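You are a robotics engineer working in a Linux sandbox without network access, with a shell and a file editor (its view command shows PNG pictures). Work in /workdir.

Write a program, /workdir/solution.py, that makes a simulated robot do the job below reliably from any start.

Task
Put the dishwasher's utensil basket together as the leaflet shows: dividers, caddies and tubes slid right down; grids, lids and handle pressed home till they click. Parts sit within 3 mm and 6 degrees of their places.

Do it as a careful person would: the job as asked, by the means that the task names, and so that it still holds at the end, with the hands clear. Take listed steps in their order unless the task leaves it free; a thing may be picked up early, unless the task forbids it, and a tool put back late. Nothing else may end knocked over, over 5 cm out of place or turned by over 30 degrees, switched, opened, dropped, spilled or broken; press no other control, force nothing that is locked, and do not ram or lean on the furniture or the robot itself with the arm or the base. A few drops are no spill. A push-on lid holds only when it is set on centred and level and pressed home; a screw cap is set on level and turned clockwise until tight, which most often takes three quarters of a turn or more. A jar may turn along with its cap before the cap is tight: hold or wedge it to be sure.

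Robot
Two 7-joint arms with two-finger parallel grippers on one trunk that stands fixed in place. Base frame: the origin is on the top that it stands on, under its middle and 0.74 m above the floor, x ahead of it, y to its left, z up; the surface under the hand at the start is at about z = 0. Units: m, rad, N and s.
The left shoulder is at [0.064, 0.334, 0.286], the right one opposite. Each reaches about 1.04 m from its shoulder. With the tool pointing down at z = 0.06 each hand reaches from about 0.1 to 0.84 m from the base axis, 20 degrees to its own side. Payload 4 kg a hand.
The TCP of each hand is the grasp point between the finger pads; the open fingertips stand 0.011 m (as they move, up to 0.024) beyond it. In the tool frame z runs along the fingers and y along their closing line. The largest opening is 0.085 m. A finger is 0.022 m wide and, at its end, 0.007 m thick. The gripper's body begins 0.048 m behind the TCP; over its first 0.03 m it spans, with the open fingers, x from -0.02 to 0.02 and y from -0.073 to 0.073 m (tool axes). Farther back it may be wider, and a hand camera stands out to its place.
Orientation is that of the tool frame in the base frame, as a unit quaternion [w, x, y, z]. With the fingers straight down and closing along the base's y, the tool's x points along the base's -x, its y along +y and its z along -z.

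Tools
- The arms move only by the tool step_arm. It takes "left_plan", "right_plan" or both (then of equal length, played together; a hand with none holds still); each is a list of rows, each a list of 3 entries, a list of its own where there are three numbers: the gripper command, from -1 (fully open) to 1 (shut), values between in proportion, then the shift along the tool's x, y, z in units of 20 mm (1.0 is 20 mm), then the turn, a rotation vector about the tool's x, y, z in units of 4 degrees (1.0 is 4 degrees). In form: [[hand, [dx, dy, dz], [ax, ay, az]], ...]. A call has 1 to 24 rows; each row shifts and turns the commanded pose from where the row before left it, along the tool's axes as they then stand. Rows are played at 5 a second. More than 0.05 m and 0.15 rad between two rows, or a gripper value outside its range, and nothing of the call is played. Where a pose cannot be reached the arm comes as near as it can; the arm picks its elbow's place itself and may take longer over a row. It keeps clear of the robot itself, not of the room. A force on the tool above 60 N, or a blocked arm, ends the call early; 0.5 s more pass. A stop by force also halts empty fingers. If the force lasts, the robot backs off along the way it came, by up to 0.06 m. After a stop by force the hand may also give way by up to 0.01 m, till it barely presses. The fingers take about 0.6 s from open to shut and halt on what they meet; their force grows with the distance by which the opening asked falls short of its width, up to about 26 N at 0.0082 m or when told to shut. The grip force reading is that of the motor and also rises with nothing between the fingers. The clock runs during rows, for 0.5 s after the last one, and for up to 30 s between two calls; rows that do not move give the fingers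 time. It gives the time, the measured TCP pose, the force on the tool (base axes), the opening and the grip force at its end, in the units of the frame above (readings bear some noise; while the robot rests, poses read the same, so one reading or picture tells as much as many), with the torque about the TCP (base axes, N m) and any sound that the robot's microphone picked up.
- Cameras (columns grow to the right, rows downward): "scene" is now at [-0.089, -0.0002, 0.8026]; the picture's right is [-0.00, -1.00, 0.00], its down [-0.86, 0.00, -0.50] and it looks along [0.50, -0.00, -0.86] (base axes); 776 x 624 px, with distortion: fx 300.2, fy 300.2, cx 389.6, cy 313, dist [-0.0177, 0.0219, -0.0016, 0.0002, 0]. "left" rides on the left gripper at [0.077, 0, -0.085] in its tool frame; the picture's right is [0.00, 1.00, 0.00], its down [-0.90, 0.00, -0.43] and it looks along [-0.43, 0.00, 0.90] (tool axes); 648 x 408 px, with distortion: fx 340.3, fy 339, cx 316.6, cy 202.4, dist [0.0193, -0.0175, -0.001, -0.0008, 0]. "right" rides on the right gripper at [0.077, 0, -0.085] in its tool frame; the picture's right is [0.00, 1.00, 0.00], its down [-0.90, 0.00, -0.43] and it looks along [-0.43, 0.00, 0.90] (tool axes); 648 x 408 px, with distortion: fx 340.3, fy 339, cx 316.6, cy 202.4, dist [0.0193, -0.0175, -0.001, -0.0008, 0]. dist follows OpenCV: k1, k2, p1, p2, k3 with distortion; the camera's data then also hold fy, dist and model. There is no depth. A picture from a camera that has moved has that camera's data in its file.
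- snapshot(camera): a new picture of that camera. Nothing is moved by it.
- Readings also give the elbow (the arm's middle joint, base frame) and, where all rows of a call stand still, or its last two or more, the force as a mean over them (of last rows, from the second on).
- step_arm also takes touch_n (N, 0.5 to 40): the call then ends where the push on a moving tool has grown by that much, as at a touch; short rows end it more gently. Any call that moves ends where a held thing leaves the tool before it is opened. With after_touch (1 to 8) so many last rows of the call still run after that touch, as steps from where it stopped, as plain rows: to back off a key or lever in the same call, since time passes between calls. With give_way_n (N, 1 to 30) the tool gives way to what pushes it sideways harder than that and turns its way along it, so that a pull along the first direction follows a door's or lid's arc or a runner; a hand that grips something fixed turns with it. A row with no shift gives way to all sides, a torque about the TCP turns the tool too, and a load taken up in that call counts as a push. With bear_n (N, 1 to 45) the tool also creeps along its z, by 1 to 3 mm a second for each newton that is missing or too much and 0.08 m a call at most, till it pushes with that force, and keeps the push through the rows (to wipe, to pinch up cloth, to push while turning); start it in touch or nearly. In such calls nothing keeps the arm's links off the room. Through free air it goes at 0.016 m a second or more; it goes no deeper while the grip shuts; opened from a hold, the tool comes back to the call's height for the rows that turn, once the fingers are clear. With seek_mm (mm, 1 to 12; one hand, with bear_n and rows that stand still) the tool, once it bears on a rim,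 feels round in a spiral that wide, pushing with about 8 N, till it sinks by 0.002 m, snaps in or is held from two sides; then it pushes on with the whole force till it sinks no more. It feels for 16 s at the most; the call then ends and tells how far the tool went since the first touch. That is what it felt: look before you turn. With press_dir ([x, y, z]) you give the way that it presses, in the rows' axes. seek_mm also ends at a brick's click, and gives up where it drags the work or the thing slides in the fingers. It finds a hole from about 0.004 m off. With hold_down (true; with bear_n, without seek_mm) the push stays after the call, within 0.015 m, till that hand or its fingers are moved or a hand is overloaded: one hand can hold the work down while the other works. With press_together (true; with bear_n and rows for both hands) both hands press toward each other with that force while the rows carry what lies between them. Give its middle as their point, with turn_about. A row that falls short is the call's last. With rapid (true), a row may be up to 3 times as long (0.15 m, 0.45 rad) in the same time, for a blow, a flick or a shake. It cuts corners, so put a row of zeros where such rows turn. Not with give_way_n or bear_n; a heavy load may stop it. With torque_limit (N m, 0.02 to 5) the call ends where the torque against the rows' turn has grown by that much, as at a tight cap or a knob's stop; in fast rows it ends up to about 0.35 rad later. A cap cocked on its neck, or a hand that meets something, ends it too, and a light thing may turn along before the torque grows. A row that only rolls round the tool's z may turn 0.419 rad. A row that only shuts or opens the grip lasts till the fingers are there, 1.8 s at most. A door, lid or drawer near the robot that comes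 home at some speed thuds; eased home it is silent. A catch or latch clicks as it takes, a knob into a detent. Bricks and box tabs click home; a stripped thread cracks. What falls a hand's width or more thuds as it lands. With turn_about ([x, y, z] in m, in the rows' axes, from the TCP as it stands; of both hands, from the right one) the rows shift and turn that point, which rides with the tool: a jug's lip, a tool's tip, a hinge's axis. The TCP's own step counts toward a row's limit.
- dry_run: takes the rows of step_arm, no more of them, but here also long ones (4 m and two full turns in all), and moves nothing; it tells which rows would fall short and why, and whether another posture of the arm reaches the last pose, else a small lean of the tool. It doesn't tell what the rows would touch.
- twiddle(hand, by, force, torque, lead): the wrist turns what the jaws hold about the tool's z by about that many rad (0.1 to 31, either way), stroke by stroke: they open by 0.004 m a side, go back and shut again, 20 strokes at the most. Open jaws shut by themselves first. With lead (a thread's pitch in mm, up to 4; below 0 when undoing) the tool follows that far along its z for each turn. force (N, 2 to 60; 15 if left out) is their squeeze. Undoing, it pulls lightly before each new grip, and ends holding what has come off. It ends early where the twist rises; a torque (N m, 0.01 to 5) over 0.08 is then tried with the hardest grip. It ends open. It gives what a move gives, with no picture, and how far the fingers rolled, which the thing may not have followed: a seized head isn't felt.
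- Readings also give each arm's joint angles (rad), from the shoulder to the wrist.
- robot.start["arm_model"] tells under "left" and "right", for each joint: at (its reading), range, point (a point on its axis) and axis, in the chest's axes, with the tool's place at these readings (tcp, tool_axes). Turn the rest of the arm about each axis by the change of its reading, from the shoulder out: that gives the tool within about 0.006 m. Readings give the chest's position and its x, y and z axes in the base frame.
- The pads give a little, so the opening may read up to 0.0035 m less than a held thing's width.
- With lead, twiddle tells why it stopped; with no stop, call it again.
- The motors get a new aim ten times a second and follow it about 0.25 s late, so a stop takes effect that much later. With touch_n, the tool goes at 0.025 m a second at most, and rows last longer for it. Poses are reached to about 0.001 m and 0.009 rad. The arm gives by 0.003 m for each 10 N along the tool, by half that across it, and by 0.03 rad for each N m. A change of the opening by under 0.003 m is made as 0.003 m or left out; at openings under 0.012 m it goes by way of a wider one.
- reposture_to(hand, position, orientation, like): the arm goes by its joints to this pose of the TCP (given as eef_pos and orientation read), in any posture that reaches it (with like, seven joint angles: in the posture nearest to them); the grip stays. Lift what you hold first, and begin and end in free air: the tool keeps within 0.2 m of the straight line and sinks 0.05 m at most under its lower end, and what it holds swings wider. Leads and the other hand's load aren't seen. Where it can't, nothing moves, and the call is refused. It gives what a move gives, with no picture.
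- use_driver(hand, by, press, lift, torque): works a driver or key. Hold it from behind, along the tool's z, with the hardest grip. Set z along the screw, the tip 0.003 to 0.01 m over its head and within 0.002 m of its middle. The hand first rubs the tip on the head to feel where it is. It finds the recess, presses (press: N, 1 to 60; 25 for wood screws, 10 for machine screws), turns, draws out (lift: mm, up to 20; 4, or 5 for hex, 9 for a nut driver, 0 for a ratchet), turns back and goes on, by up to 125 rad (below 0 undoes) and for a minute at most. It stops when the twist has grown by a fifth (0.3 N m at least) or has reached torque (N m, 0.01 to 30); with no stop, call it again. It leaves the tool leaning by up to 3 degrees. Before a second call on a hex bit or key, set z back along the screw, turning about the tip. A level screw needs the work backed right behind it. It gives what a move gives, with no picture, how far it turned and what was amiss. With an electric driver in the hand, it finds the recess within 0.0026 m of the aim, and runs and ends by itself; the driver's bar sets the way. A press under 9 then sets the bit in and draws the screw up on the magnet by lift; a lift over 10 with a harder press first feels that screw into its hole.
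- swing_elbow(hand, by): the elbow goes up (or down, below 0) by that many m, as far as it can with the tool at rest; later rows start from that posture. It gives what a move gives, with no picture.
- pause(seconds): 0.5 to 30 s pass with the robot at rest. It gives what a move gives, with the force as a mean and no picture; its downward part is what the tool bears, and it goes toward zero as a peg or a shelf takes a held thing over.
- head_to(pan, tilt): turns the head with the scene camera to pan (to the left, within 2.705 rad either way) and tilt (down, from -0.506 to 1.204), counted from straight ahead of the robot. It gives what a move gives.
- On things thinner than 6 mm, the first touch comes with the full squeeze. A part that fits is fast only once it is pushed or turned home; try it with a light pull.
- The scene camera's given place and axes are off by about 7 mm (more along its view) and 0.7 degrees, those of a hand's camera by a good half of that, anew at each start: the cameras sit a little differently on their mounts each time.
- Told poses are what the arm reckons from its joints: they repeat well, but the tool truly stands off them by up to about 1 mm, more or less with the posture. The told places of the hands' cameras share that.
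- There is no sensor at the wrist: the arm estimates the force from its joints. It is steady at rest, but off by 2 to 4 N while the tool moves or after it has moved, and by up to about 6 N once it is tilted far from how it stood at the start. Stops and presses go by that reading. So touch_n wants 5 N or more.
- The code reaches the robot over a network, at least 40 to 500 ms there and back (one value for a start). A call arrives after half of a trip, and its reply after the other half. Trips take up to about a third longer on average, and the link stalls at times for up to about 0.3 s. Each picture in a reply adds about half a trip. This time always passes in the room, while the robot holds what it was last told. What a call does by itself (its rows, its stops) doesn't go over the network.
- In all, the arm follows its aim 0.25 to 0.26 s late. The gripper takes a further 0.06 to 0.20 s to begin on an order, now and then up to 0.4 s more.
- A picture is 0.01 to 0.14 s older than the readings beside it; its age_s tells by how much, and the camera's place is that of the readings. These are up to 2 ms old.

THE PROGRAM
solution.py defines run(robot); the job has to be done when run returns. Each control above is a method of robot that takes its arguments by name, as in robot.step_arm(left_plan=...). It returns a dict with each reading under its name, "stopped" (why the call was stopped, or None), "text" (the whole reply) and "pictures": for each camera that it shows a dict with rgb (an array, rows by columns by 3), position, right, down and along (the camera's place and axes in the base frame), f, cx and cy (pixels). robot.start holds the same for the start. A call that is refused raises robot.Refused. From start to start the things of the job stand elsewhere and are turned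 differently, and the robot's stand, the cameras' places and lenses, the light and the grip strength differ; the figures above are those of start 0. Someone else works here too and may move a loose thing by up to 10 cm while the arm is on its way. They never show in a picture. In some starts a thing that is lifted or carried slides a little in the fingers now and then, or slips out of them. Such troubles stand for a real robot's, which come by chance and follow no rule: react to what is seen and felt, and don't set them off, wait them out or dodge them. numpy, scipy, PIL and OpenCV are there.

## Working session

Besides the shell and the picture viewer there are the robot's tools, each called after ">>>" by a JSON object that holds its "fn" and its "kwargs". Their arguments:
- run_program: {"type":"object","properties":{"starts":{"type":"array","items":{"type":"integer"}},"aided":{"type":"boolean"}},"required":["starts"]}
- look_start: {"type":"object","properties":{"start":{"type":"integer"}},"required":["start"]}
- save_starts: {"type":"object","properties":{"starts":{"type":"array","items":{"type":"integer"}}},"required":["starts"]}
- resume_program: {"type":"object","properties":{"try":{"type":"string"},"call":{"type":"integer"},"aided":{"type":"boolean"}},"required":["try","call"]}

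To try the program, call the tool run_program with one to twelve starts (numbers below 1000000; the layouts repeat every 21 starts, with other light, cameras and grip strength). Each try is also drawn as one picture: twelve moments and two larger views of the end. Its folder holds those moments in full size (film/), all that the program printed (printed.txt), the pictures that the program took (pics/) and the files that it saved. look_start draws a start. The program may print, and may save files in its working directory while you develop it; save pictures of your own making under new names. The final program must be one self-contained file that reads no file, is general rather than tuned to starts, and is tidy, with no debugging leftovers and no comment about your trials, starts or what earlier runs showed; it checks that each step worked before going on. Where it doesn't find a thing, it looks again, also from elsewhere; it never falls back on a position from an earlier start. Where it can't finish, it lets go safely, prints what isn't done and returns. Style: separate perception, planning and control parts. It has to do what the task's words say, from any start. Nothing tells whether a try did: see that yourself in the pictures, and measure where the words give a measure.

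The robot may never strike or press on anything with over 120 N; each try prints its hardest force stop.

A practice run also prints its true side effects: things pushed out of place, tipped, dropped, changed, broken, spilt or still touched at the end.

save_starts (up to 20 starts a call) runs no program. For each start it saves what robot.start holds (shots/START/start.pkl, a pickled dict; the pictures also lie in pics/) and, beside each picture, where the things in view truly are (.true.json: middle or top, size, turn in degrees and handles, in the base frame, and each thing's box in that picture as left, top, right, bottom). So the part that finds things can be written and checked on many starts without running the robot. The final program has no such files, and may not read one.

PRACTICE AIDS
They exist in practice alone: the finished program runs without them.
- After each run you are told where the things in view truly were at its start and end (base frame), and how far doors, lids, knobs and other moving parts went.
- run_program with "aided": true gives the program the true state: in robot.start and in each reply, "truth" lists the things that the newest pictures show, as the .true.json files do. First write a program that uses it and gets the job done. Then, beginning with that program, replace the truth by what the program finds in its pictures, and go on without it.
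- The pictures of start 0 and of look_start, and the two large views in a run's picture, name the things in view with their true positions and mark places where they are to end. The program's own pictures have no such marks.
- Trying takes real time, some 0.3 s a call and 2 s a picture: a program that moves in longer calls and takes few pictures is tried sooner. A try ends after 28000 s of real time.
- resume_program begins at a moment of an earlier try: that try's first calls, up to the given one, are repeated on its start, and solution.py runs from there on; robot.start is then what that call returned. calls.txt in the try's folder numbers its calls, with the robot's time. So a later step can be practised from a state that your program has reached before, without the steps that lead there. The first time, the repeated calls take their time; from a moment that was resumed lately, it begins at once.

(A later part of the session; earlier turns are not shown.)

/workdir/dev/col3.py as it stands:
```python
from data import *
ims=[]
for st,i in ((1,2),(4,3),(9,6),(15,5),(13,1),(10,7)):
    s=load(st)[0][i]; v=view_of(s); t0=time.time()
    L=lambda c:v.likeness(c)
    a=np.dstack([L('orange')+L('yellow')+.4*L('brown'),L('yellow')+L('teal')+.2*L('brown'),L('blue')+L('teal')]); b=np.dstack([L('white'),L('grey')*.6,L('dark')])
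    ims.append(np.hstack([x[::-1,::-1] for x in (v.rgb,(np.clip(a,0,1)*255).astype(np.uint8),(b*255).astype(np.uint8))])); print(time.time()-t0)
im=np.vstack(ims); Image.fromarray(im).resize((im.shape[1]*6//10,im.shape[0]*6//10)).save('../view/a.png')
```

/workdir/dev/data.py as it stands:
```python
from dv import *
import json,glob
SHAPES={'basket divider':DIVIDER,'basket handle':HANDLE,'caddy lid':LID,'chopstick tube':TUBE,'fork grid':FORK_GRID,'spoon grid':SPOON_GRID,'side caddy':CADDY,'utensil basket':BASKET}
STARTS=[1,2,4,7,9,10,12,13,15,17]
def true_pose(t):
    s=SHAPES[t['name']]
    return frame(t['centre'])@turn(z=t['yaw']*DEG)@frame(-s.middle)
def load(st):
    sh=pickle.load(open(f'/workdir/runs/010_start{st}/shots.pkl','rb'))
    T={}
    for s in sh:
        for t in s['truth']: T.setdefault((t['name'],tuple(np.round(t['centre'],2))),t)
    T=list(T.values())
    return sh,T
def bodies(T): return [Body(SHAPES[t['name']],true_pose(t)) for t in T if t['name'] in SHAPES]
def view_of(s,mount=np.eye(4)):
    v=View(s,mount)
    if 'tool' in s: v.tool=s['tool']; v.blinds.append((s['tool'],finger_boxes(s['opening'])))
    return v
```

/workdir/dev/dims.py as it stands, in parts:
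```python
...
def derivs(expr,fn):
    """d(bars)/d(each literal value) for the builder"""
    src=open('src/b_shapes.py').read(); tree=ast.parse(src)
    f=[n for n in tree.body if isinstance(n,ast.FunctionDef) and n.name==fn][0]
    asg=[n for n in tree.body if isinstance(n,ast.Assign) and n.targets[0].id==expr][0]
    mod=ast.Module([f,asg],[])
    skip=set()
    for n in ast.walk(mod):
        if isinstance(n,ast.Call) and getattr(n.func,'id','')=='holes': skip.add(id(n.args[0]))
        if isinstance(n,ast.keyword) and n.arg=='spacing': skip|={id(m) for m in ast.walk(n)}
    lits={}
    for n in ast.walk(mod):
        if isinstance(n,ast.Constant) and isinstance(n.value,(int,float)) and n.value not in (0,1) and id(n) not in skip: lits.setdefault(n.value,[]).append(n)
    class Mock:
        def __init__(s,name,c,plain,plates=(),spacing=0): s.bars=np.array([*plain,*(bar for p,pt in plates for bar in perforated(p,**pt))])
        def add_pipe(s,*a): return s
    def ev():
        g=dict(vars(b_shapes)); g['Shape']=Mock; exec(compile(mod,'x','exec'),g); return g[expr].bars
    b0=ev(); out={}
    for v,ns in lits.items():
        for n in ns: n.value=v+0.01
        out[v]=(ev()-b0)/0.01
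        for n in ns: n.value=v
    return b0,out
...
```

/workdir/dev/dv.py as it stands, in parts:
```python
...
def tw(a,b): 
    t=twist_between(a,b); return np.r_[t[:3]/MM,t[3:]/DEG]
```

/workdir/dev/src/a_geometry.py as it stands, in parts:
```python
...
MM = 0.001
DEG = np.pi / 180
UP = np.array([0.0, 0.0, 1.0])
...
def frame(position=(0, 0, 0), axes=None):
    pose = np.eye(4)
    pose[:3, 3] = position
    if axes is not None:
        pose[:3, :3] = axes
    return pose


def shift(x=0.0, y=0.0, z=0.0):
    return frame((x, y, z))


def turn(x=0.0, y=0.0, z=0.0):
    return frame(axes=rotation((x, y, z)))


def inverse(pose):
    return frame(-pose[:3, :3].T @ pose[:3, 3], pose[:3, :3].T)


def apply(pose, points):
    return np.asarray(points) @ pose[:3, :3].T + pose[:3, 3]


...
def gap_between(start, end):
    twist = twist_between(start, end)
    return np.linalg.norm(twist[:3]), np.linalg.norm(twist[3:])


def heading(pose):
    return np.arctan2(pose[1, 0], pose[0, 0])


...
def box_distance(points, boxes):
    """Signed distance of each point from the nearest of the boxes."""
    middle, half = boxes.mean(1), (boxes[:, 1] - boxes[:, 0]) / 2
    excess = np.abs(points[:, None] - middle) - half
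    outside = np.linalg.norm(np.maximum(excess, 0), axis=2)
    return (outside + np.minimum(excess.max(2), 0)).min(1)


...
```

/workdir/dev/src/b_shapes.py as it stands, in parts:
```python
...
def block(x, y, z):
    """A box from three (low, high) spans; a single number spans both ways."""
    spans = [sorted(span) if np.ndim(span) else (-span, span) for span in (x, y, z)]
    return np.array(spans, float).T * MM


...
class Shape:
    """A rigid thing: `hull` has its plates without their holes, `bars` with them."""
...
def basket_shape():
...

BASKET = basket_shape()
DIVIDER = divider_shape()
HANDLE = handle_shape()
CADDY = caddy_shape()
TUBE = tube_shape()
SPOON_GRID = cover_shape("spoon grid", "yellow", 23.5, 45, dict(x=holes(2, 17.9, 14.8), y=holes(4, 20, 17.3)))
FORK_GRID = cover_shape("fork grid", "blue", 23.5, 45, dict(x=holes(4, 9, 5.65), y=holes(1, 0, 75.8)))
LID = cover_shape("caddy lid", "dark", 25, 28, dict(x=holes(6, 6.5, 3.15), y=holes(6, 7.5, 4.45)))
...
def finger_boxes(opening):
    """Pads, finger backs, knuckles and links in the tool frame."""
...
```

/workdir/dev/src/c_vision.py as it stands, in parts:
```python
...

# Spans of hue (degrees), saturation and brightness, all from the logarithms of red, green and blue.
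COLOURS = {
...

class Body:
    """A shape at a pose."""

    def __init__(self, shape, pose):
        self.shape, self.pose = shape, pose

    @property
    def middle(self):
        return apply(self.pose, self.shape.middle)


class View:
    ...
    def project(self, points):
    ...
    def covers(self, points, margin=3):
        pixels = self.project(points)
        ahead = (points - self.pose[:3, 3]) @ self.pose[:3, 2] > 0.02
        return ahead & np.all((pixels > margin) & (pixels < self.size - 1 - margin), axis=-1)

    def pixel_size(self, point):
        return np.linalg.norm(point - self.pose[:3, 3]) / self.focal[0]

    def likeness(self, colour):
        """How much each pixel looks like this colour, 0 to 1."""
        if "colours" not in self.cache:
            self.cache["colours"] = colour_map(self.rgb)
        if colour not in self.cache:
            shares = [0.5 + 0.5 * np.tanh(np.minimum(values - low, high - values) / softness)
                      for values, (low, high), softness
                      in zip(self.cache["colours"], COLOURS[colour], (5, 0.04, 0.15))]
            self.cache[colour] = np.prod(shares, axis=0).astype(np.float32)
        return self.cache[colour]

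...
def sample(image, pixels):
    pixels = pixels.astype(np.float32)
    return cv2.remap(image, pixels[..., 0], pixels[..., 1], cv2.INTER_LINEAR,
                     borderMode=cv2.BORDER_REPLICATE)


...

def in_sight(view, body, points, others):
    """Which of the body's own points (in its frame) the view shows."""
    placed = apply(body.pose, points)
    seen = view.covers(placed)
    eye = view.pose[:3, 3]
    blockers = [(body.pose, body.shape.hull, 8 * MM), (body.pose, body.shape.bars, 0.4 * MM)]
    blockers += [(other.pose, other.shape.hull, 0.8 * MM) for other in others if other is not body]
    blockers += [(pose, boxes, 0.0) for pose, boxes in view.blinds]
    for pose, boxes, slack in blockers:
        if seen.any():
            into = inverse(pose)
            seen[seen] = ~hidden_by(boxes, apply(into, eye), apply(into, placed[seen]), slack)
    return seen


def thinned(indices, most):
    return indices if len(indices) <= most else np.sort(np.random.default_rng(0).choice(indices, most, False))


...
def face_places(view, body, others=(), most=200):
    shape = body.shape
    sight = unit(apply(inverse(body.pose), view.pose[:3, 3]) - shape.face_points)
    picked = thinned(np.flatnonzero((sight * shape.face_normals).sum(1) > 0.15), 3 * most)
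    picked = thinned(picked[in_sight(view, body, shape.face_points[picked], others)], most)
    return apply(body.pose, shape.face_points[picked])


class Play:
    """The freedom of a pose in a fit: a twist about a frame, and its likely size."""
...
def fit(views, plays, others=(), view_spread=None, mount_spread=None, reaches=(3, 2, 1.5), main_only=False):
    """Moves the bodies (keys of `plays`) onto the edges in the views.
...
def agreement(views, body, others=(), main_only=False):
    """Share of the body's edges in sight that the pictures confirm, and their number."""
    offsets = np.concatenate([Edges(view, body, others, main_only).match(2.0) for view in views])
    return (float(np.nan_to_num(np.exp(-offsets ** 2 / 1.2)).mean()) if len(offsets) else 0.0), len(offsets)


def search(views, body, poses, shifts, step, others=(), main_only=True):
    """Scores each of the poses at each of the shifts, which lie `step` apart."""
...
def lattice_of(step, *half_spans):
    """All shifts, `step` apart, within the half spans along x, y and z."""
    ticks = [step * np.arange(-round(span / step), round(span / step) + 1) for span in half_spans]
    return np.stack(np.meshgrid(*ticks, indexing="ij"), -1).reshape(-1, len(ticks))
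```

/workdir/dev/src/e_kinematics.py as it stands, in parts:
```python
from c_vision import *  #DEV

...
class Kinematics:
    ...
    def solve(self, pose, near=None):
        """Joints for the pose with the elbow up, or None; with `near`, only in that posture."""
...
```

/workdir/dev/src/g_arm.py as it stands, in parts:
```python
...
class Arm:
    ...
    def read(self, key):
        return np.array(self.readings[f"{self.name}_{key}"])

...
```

View /workdir/view/a.png

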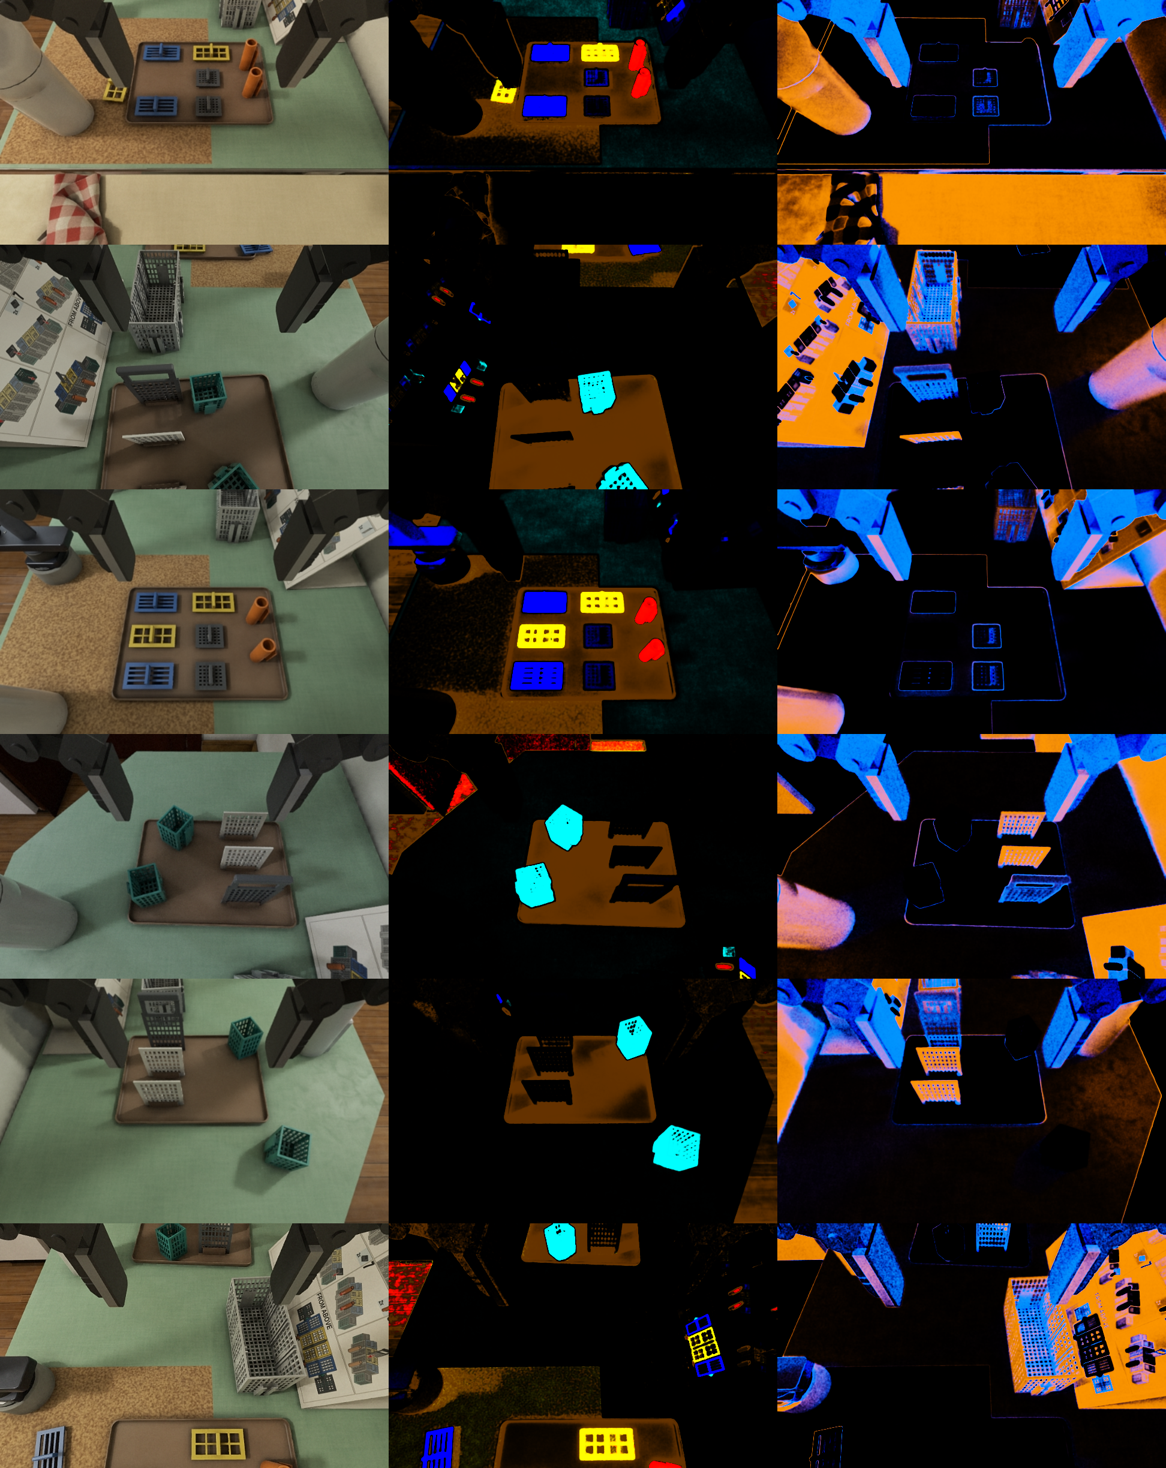

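```bash
cd /workdir/dev; python3 - <<'E'
p='src/c_vision.py'; s=open(p).read()
a=s.index('# Spans of hue'); b=s.index('class Body:')
s=s[:a]+'''# Spans of warmth, greenness and brightness, all from the logarithms of red, green and blue.
COLOURS = {
    "yellow": ((0.3, 9), (0.14, 9), (0, 9)),
    "orange": ((0.66, 9), (-0.18, 0.16), (0, 9)),
    "teal": ((-9, -0.19), (0.15, 9), (0, 9)),
    "blue": ((-9, -0.26), (-9, 0.07), (0, 9)),
    "brown": ((0.14, 0.62), (-0.15, 0.06), (3.2, 4.6)),
    "white": ((-0.15, 0.15), (-0.06, 0.07), (4.35, 9)),
    "grey": ((-0.2, 0.11), (-0.06, 0.06), (3.6, 9)),
    "dark": ((-0.28, 0.11), (-0.07, 0.07), (3.3, 4.6)),
}
TINT_AXES = np.array([[0.955, -0.105, -0.85], [-0.585, 1.115, -0.53], [1 / 3, 1 / 3, 1 / 3]], np.float32)


def colour_map(rgb):
    """Warmth, greenness and brightness of each pixel, after taking out the colour cast."""
    smooth = cv2.GaussianBlur(rgb.astype(np.float32), (0, 0), 0.8)
    pixels = cv2.GaussianBlur(smooth, (0, 0), 1.3)[::4, ::4].reshape(-1, 3)
    tints, usual = np.log(pixels[pixels.min(1) > 25]) @ TINT_AXES[:2].T, np.array([0.1, 0.035])
    cast = usual
    for _ in range(8):
        weights = np.exp(-0.5 * (((tints - cast) / (0.05, 0.025)) ** 2).sum(1))
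        cast = usual + 0.8 * weights @ (tints - usual) / (weights.sum() + 1)
    gains = np.exp(np.linalg.solve(TINT_AXES, np.r_[cast, 0]))
    return (np.log(smooth / gains + 10) @ TINT_AXES.T).transpose(2, 0, 1)


'''+s[b:]
s=s.replace("(5, 0.04, 0.15)","(0.05, 0.025, 0.15)")
open(p,'w').write(s)
E
cat > col4.py <<'E'
from data import *
MOUNT=pickle.load(open('cal2.pkl','rb'))
rows={}
for st in STARTS:
    sh,T=load(st); Bs=bodies(T)
    for i,s in enumerate(sh[1:19],1):
        v=view_of(s,MOUNT[st,s['cam']]); 
        for b in Bs:
            if not v.covers(b.middle): continue
            P=face_places(v,b,Bs,400)
            if len(P)<20: continue
            px=v.project(P)[None]; l=sample(v.likeness(b.shape.colour),px).mean()
            rows.setdefault(b.shape.name,[]).append([l,*[np.median(sample(np.ascontiguousarray(m,np.float32),px)) for m in v.cache['colours']]])
for n,L in rows.items(): print(n,np.percentile(L,[2,15,50,85,98],axis=0).T.round(2).tolist())
E
python3 col4.py; python3 col3.py >/dev/null
```

```text
divider [[0.47, 0.62, 0.76, 0.96, 0.98], [-0.03, -0.0, 0.02, 0.06, 0.08], [-0.02, -0.01, 0.0, 0.03, 0.07], [4.4, 4.58, 4.75, 4.92, 5.19]]
caddy [[0.74, 0.8, 0.88, 0.95, 0.99], [-0.63, -0.59, -0.49, -0.42, -0.33], [0.29, 0.32, 0.36, 0.41, 0.43], [3.53, 3.73, 3.92, 4.1, 4.28]]
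handle [[0.52, 0.61, 0.72, 0.8, 0.89], [-0.08, -0.05, -0.0, 0.04, 0.07], [-0.03, -0.02, -0.01, 0.01, 0.02], [3.81, 3.88, 4.01, 4.16, 4.29]]
tube [[0.65, 0.79, 0.92, 0.97, 0.99], [0.8, 0.92, 1.02, 1.09, 1.13], [-0.0, 0.01, 0.02, 0.04, 0.05], [3.94, 4.08, 4.23, 4.43, 4.62]]
caddy lid [[0.72, 0.8, 0.86, 0.93, 0.95], [-0.16, -0.12, -0.05, -0.0, 0.04], [-0.04, -0.03, -0.02, -0.01, -0.0], [3.92, 4.1, 4.23, 4.35, 4.46]]
fork grid [[0.67, 0.83, 0.94, 0.99, 1.0], [-0.74, -0.64, -0.56, -0.48, -0.35], [-0.08, -0.07, -0.06, -0.06, -0.05], [4.03, 4.25, 4.43, 4.62, 4.83]]
spoon grid [[0.79, 0.92, 0.99, 1.0, 1.0], [0.48, 0.59, 0.64, 0.69, 0.72], [0.21, 0.26, 0.28, 0.3, 0.31], [4.38, 4.61, 4.77, 4.9, 5.02]]
basket [[0.7, 0.85, 0.91, 0.95, 0.96], [-0.09, -0.06, -0.02, 0.01, 0.03], [-0.01, -0.0, 0.0, 0.01, 0.02], [4.2, 4.3, 4.44, 4.57, 4.69]]
```

View /workdir/view/a.png

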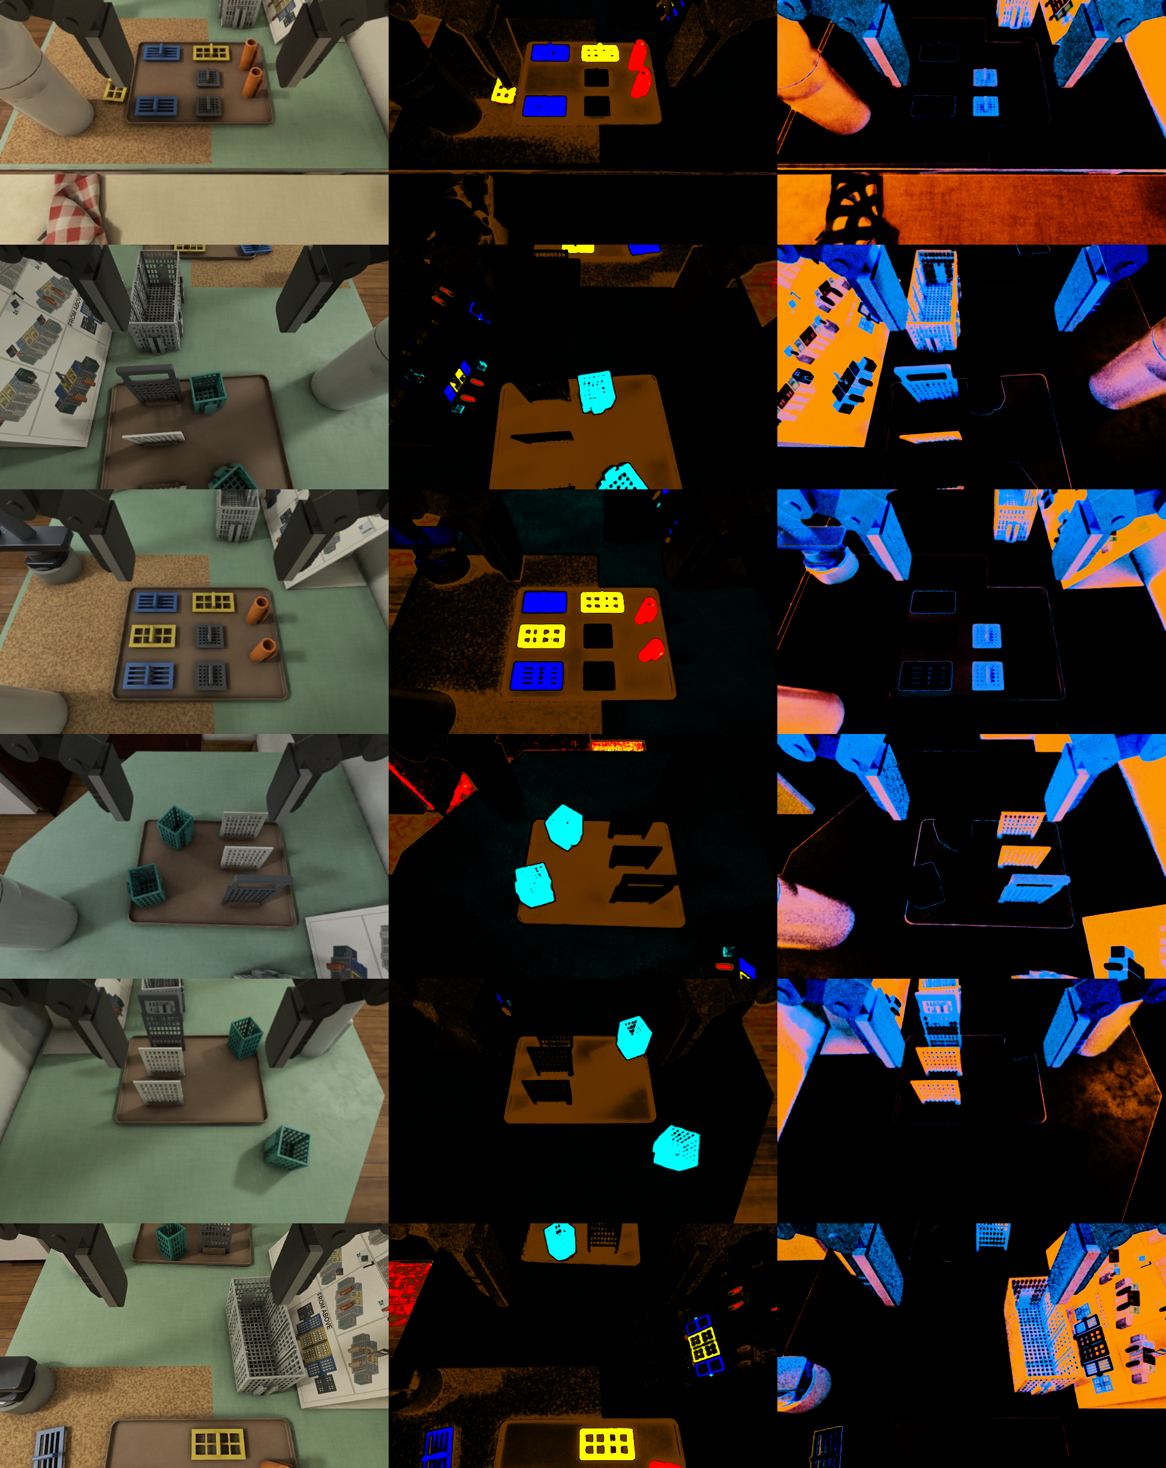

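```bash
cd /workdir/dev; python3 - <<'E'
p='src/b_shapes.py'; s=open(p).read()
s=s.replace('''BASKET = basket_shape()
''','''def tray_shape():
    rims = [block((117 * side, 120 * side), 150, (3, 12)) for side in (-1, 1)]
    rims += [block(110, (157 * side, 160 * side), (3, 12)) for side in (-1, 1)]
    return Shape("tray", "brown", [block(117, 157, (0, 4)), *rims], spacing=10 * MM)


TRAY = tray_shape()
LEAFLET = Shape("leaflet", "white", [block((0, 1), 210, (0, 297))], spacing=10 * MM)
BASKET = basket_shape()
''')
s+='''

def hand_boxes(opening):
    """The fingers, the gripper's body, its camera and the wrist in the tool frame."""
    body = [block(19, 68, (-94, -60)), block(19, 30, (-62, -46)), block(37, 39, (-245, -97)),
            block((-54, -28), 17, (-119, -80)), block((35, 97), 15, (-126, -80)),
            block((35, 80), 48, (-167, -136)), block(48, 48, (-355, -240))]
    return np.concatenate([finger_boxes(opening), body])
'''
open(p,'w').write(s)
p='src/c_vision.py'; s=open(p).read()
s=s.replace('''    blockers += [(other.pose, other.shape.hull, 0.8 * MM) for other in others if other is not body]
''','''    blockers += [(other.pose, other.shape.hull, 0.8 * MM) for other in others
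                 if other is not body and may_hide(eye, other, body)]
''')
s=s.replace('''def in_sight(''','''def may_hide(eye, other, body):
    line, to_other = body.middle - eye, other.middle - eye
    nearest = line * np.clip(to_other @ line / (line @ line), 0, 1)
    return np.linalg.norm(to_other - nearest) < other.shape.radius + body.shape.radius


def in_sight(''')
open(p,'w').write(s)
E
cat > src/d_finding.py <<'E'
from c_vision import *  #DEV


# ======================================================================
# Perception: finding things
# ======================================================================

RESTING = (4 * MM, 4 * MM, 2 * MM, 0.03, 0.03, 0.08)
STANDING = (3 * MM, 3 * MM, 0.3 * MM, 0.0005, 0.0005, 0.02)
CALIBRATED = (0.6 * MM,) * 3 + (0.002,) * 3
UNCALIBRATED = (5 * MM,) * 3 + (0.006,) * 3
SURE = 0.45


def corners_of(box):
    return np.array([[box[i, 0], box[j, 1], box[k, 2]] for i in (0, 1) for j in (0, 1) for k in (0, 1)])


def resting(shape, tilt=np.eye(4)):
    """The shape tilted and set on the table, its middle over the origin."""
    lowest = min(apply(tilt, corners_of(box))[:, 2].min() for box in shape.hull)
    return shift(*-apply(tilt, shape.middle)[:2], -lowest) @ tilt


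def unexplained(view, known):
    """A mask of the pixels that neither the robot nor a known thing covers."""
    mask = np.ones(view.size[::-1], np.float32)
    solids = [(body.pose, body.shape.bounds[None]) for body in known if body.shape is not TRAY]
    for pose, boxes in [*solids, *view.blinds]:
        for box in boxes:
            corners = apply(pose, corners_of(box))
            if np.all((corners - view.pose[:3, 3]) @ view.pose[:3, 2] > 0):
                cv2.fillConvexPoly(mask, cv2.convexHull(view.project(corners).astype(np.int32)), 0)
    return mask


def proposals(views, shape, rest, known, area, count):
    """Places in the area (low and high corner) where the pictures have the shape's colour."""
    step = np.clip(shape.radius / 8, 5 * MM, 15 * MM)
    xs, ys = (np.arange(low, high, step) for low, high in np.transpose(area))
    cells = np.stack(np.meshgrid(xs, ys, 0.0, indexing="ij"), -1)[:, :, 0]
    height = apply(rest, shape.middle)[2]
    heat, weight = np.zeros(cells.shape[:2]), np.zeros(cells.shape[:2])
    for view in views:
        mask = unexplained(view, known)
        layers = cv2.GaussianBlur(np.dstack([view.likeness(shape.colour) * mask, mask]), (0, 0), 2)
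        for share in (0.4, 1.0, 1.6):
            probes = cells + UP * height * share
            values = sample(layers, view.project(probes)) * view.covers(probes)[..., None]
            heat, weight = heat + values[..., 0], weight + values[..., 1]
    heat = cv2.GaussianBlur(heat / (weight + 1), (0, 0), 0.25 * shape.radius / step)
    heat -= 0.6 * cv2.GaussianBlur(heat, (0, 0), 1.2 * shape.radius / step)
    for _ in range(count):
        best = np.unravel_index(heat.argmax(), heat.shape)
        if heat[best] < 0.08:
            return
        yield cells[best]
        heat[np.linalg.norm(cells - cells[best], axis=2) < 0.6 * shape.radius] = 0


def best_views(views, body, others, count):
    points = body.shape.face_points[thinned(np.arange(len(body.shape.face_points)), 60)]
    merits = [in_sight(view, body, points, others).mean() / view.pixel_size(body.middle) for view in views]
    return [views[k] for k in np.argsort(merits)[::-1][:count] if merits[k] > 0.25 * max(merits)]


def quality(views, body, others=()):
    """How well the pictures bear out the body's edges and colour, 0 to 1."""
    share, count = agreement(views, body, others)
    fills = [sample(view.likeness(body.shape.colour), view.project(places)[None])[0]
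             for view in views for places in [face_places(view, body, others)] if len(places)]
    if not fills:
        return 0.0
    return share * count / (count + 8) * min(1.0, np.concatenate(fills).mean() / 0.6)


def fit_alone(views, body, others, spread, view_spread, reaches=(3, 2, 1.5)):
    """Fits one body and tells its quality; the cameras give way for this fit only."""
    poses = [view.pose for view in views]
    about = frame(body.middle)
    fit(views, {body: Play(about, spread)}, others, [view_spread] * len(views), reaches=reaches)
    merit = quality(views, body, others)
    for view, pose in zip(views, poses):
        view.pose = pose
    return merit


def locate(views, shape, poses, span, others, spread=RESTING, view_spread=CALIBRATED, keep=4):
    """The body that fits best within `span` of one of the poses, and its quality."""
    probe = Body(shape, poses[0])
    views = best_views(views, probe, others, 3)
    if not views:
        return probe, 0.0
    step = max(span / 5, 2 * MM)
    shifts = lattice_of(step, span, span, 0)
    scores = search(views, probe, poses, shifts, step, others)
    tried, results = [], []
    for row in np.argsort(-scores.max(1)):
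        if len(tried) == keep or any(gap_between(poses[row], pose)[1] < 25 * DEG for pose in tried):
            continue
        tried.append(poses[row])
        body = Body(shape, frame(shifts[scores[row].argmax()]) @ poses[row])
        for fine in (step / 2, step / 4)[:1 + (step > 4 * MM)]:
            about = frame(body.middle)
            turned = [about @ turn(z=k * min(fine / shape.radius, 5 * DEG)) @ inverse(about) @ body.pose
                      for k in range(-2, 3)]
            near = lattice_of(fine, 3 * fine, 3 * fine, 0)
            fine_scores = search(views, body, turned, near, fine, others)
            best_turn, best_shift = np.unravel_index(fine_scores.argmax(), fine_scores.shape)
            body.pose = frame(near[best_shift]) @ turned[best_turn]
        results.append((body, fit_alone(views, body, others, spread, view_spread, (4, 3, 2, 1.5))))
    return max(results, key=lambda result: result[1])


def find(views, shape, known, area, count, tilt=np.eye(4), **options):
    """Up to `count` bodies of the shape that rest in the area and are not known yet."""
    rest, found = shift(z=2 * MM) @ resting(shape, tilt), []
    for place in proposals(views, shape, rest, known, area, 3 + 2 * count):
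        if len(found) == count or any(box_distance(apply(inverse(body.pose), place[None]), body.shape.bounds[None])
                                      < 5 * MM for body in found):
            continue
        poses = [frame(place) @ turn(z=yaw * DEG) @ rest for yaw in range(0, 360, 10)]
        body, merit = locate(views, shape, poses, max(0.4 * shape.radius, 16 * MM), [*known, *found], **options)
        LOG.append((shape.name, place, merit, body))  #DEV
        if merit > SURE:
            found.append(body)
    return found
LOG=[]  #DEV
E
sed -i 's/from c_vision import/from d_finding import/' dv.py src/e_kinematics.py
cat > f1.py <<'E'
from data import *
import d_finding
MOUNT=pickle.load(open('cal2.pkl','rb'))
AREA=np.array([[0.0,-0.6],[0.7,0.8]])
def err(b,Bs):
    c=[t for t in Bs if t.shape is b.shape]
    if not c: return np.r_[b.middle/MM,heading(b.pose)/DEG]
    t=min(c,key=lambda t:np.linalg.norm(t.middle-b.middle)); e=tw(t.pose,b.pose); e[:3]=(b.middle-t.middle)/MM
    if b.shape not in (BASKET,CADDY,TUBE) and abs(e[5])>90: e[3:]=tw(t.pose@turn(z=np.pi),b.pose)[3:]
    return e
if __name__=='__main__':
  for st in eval(sys.argv[1]):
    sh,T=load(st); Bs=bodies(T); print('---',st)
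    vs=[view_of(s) for s in sh[1:9]]; t0=time.time(); LOG.clear()
    B=find(vs,BASKET,[],AREA,1,spread=STANDING,view_spread=UNCALIBRATED)
    vs=[view_of(s,MOUNT[st,s['cam']]) for s in sh[1:19]]
    known=[b for b in Bs if b.shape is BASKET]
    known+=find(vs,LEAFLET,known,AREA+[[0.3,0],[.1,0]],1,turn(y=27*DEG))
    for shape in (CADDY,TUBE,SPOON_GRID,FORK_GRID,DIVIDER,HANDLE,LID,TRAY): known+=find(vs,shape,known,AREA,1 if shape is HANDLE else 2)
    for n,p,m,b in LOG:
        e=err(b,Bs)
        if len(sys.argv)>2 or m<0.6 or np.abs(e[:3]).max()>2.5 or np.abs(e[3:]).max()>2: print(n,p[:2],round(m,2),np.round(e,1))
    print([(t['name'][-7:],t['centre'][:2],t['yaw']) for t in T if t['name'][-4:] in('tray','flet')],len(known),round(time.time()-t0,1))
E
python3 f1.py "[1,10]" v
```

```text
--- 1
basket [0.46 0.06] 0.64 [ 3.2 -0.6  2.   0.   0.  -0.5]
leaflet [0.65 0.02] 0.28 [733.9  42.2 134.6  36.3]
leaflet [ 0.8  -0.12] 0.51 [ 885.1 -161.5  137.2   56.3]
caddy [0.25 0.34] 0.73 [-0.9  0.5 -0.1 -0.2  0.2  0. ]
caddy [0.27 0.48] 0.75 [-1.2  0.6 -0.4 -0.   0.1  0.1]
tube [ 0.45 -0.19] 0.85 [ 0.2  1.4  0.1 -0.3 -0.4  0.4]
tube [ 0.45 -0.27] 0.83 [-0.4  0.7 -1.6  0.1 -0.3 -1.4]
spoon grid [ 0.15 -0.25] 0.8 [-1.   1.1 -0.1  0.2  1.4 -0. ]
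spoon grid [ 0.36 -0.15] 0.76 [ 0.1  1.4  0.3 -0.7 -0.2  0. ]
fork grid [ 0.23 -0.15] 0.85 [-0.4  0.9  0.8  1.1  0.2  0. ]
fork grid [ 0.23 -0.31] 0.87 [-0.4  0.5  0.8  0.1  0.1 -0. ]
divider [0.56 0.29] 0.2 [ 144.1 -118.8   -2.1   -1.1   -1.1   42.7]
divider [0.57 0.12] 0.31 [ 191.  -295.3   -2.8   -0.6   -0.4   14.6]
divider [ 0.02 -0.33] 0.41 [-392.8 -708.2   -2.5   -0.2    0.1   35.4]
divider [0.05 0.32] 0.25 [-366.1  -94.3   -1.5   -0.5    0.5  -31. ]
divider [ 0.06 -0.34] 0.17 [-367.4 -723.4   -0.3   -0.9    0.2   79.4]
divider [0.59 0.16] 0.2 [ 175.8 -239.6   -2.4   -0.2   -0.1  -89.4]
divider [0.02 0.34] 0.18 [-358.8  -36.9   -1.4   -0.3    0.5   12. ]
handle [0.08 0.34] 0.18 [-356.8   37.8   -2.5    1.     1.    11.7]
handle [0.   0.01] 0.31 [-423.5 -317.9   -2.9   -0.7   -0.5   87.2]
handle [ 0.36 -0.21] 0.21 [ -30.2 -535.2   -2.5    1.4   -0.9   37.7]
handle [0.4  0.37] 0.69 [-0.  -0.7 -1.7 -0.1 -0.2  0.2]
caddy lid [ 0.35 -0.22] 0.81 [-0.7  0.7 -2.1 -0.2 -0.7 -0. ]
caddy lid [ 0.35 -0.3 ] 0.82 [-0.8  0.4 -1.4 -0.4 -1.2  0. ]
tray [0.32 0.39] 0.61 [339.1 402.4   4.5  90.3]
tray [ 0.42 -0.25] 0.69 [ 338.8 -230.4    5.5  -90. ]
[('leaflet', [0.626, 0.105], -87.0), ('id tray', [0.34, -0.23], -90.0), ('er tray', [0.34, 0.4], -90.0)] 15 19.4
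--- 10
basket [0.48 0.11] 0.58 [ -0.4   2.3   1.9  -0.   -0.  179.2]
leaflet [0.65 0.15] 0.36 [706.7  66.  133.7  36.9]
leaflet [0.69 0.  ] 0.46 [759.7 -36.4 133.9  77.5]
caddy [0.28 0.37] 0.81 [ 0.4  0.3  0.2 -0.   0.1  0.5]
caddy [0.26 0.54] 0.75 [ 0.  -0.7 -1.1 -0.  -0.   0. ]
tube [ 0.45 -0.14] 0.87 [ 0.5 -1.2 -1.9  0.1 -0.2 -1.5]
tube [ 0.45 -0.22] 0.87 [ 0.7  0.5 -0.3  0.1 -0.4  0.1]
spoon grid [ 0.37 -0.1 ] 0.77 [ 0.7 -0.5 -0.6 -1.2 -0.   0.1]
spoon grid [ 0.23 -0.18] 0.87 [ 0.5 -0.2  0.3  0.1 -0.2  0.2]
fork grid [ 0.23 -0.26] 0.86 [ 1.  -0.4  1.3 -0.1 -0.1  0.2]
fork grid [ 0.26 -0.26] 0.78 [ 0.7 -0.  -0.6 -0.8 -1.   0.6]
divider [ 0.7  -0.01] 0.28 [ 292.2 -438.8   -1.1   -2.    -2.8  -27.4]
divider [0.6  0.35] 0.26 [207.7 -83.7  -2.   -0.   -1.   -9.6]
divider [0.56 0.19] 0.24 [ 181.6 -254.    -1.     0.5    0.3   28.4]
divider [ 0.08 -0.35] 0.19 [-295.3 -798.4   -3.5   -0.7   -1.4   62.5]
divider [0.06 0.34] 0.21 [-345.9  -83.6   -2.7   -0.    -0.    15.7]
divider [0.67 0.01] 0.23 [ 275.  -417.6   -1.2    0.3    1.1  -39.4]
divider [0.56 0.35] 0.26 [207.6 -83.6  -2.2   0.   -0.7 -10.1]
handle [0.   0.01] 0.37 [-403.2 -365.3   -2.8    0.6   -0.4   89.8]
handle [0.38 0.38] 0.69 [ 0.9 -1.3 -0.4 -1.  -0.2  0.7]
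caddy lid [ 0.35 -0.18] 0.86 [ 0.4  0.2 -0.4 -0.4 -0.9  0. ]
caddy lid [ 0.35 -0.26] 0.85 [ 0.6 -0.1  0.2 -0.1 -1.   0.1]
tray [0.32 0.45] 0.65 [329.2 451.2   3.2  86.2]
tray [ 0.42 -0.21] 0.61 [ 340.5 -179.9    4.7   90.5]
[('leaflet', [0.627, 0.167], -90.0), ('id tray', [0.34, -0.18], -90.0), ('er tray', [0.327, 0.45], -94.0)] 15 20.6
```

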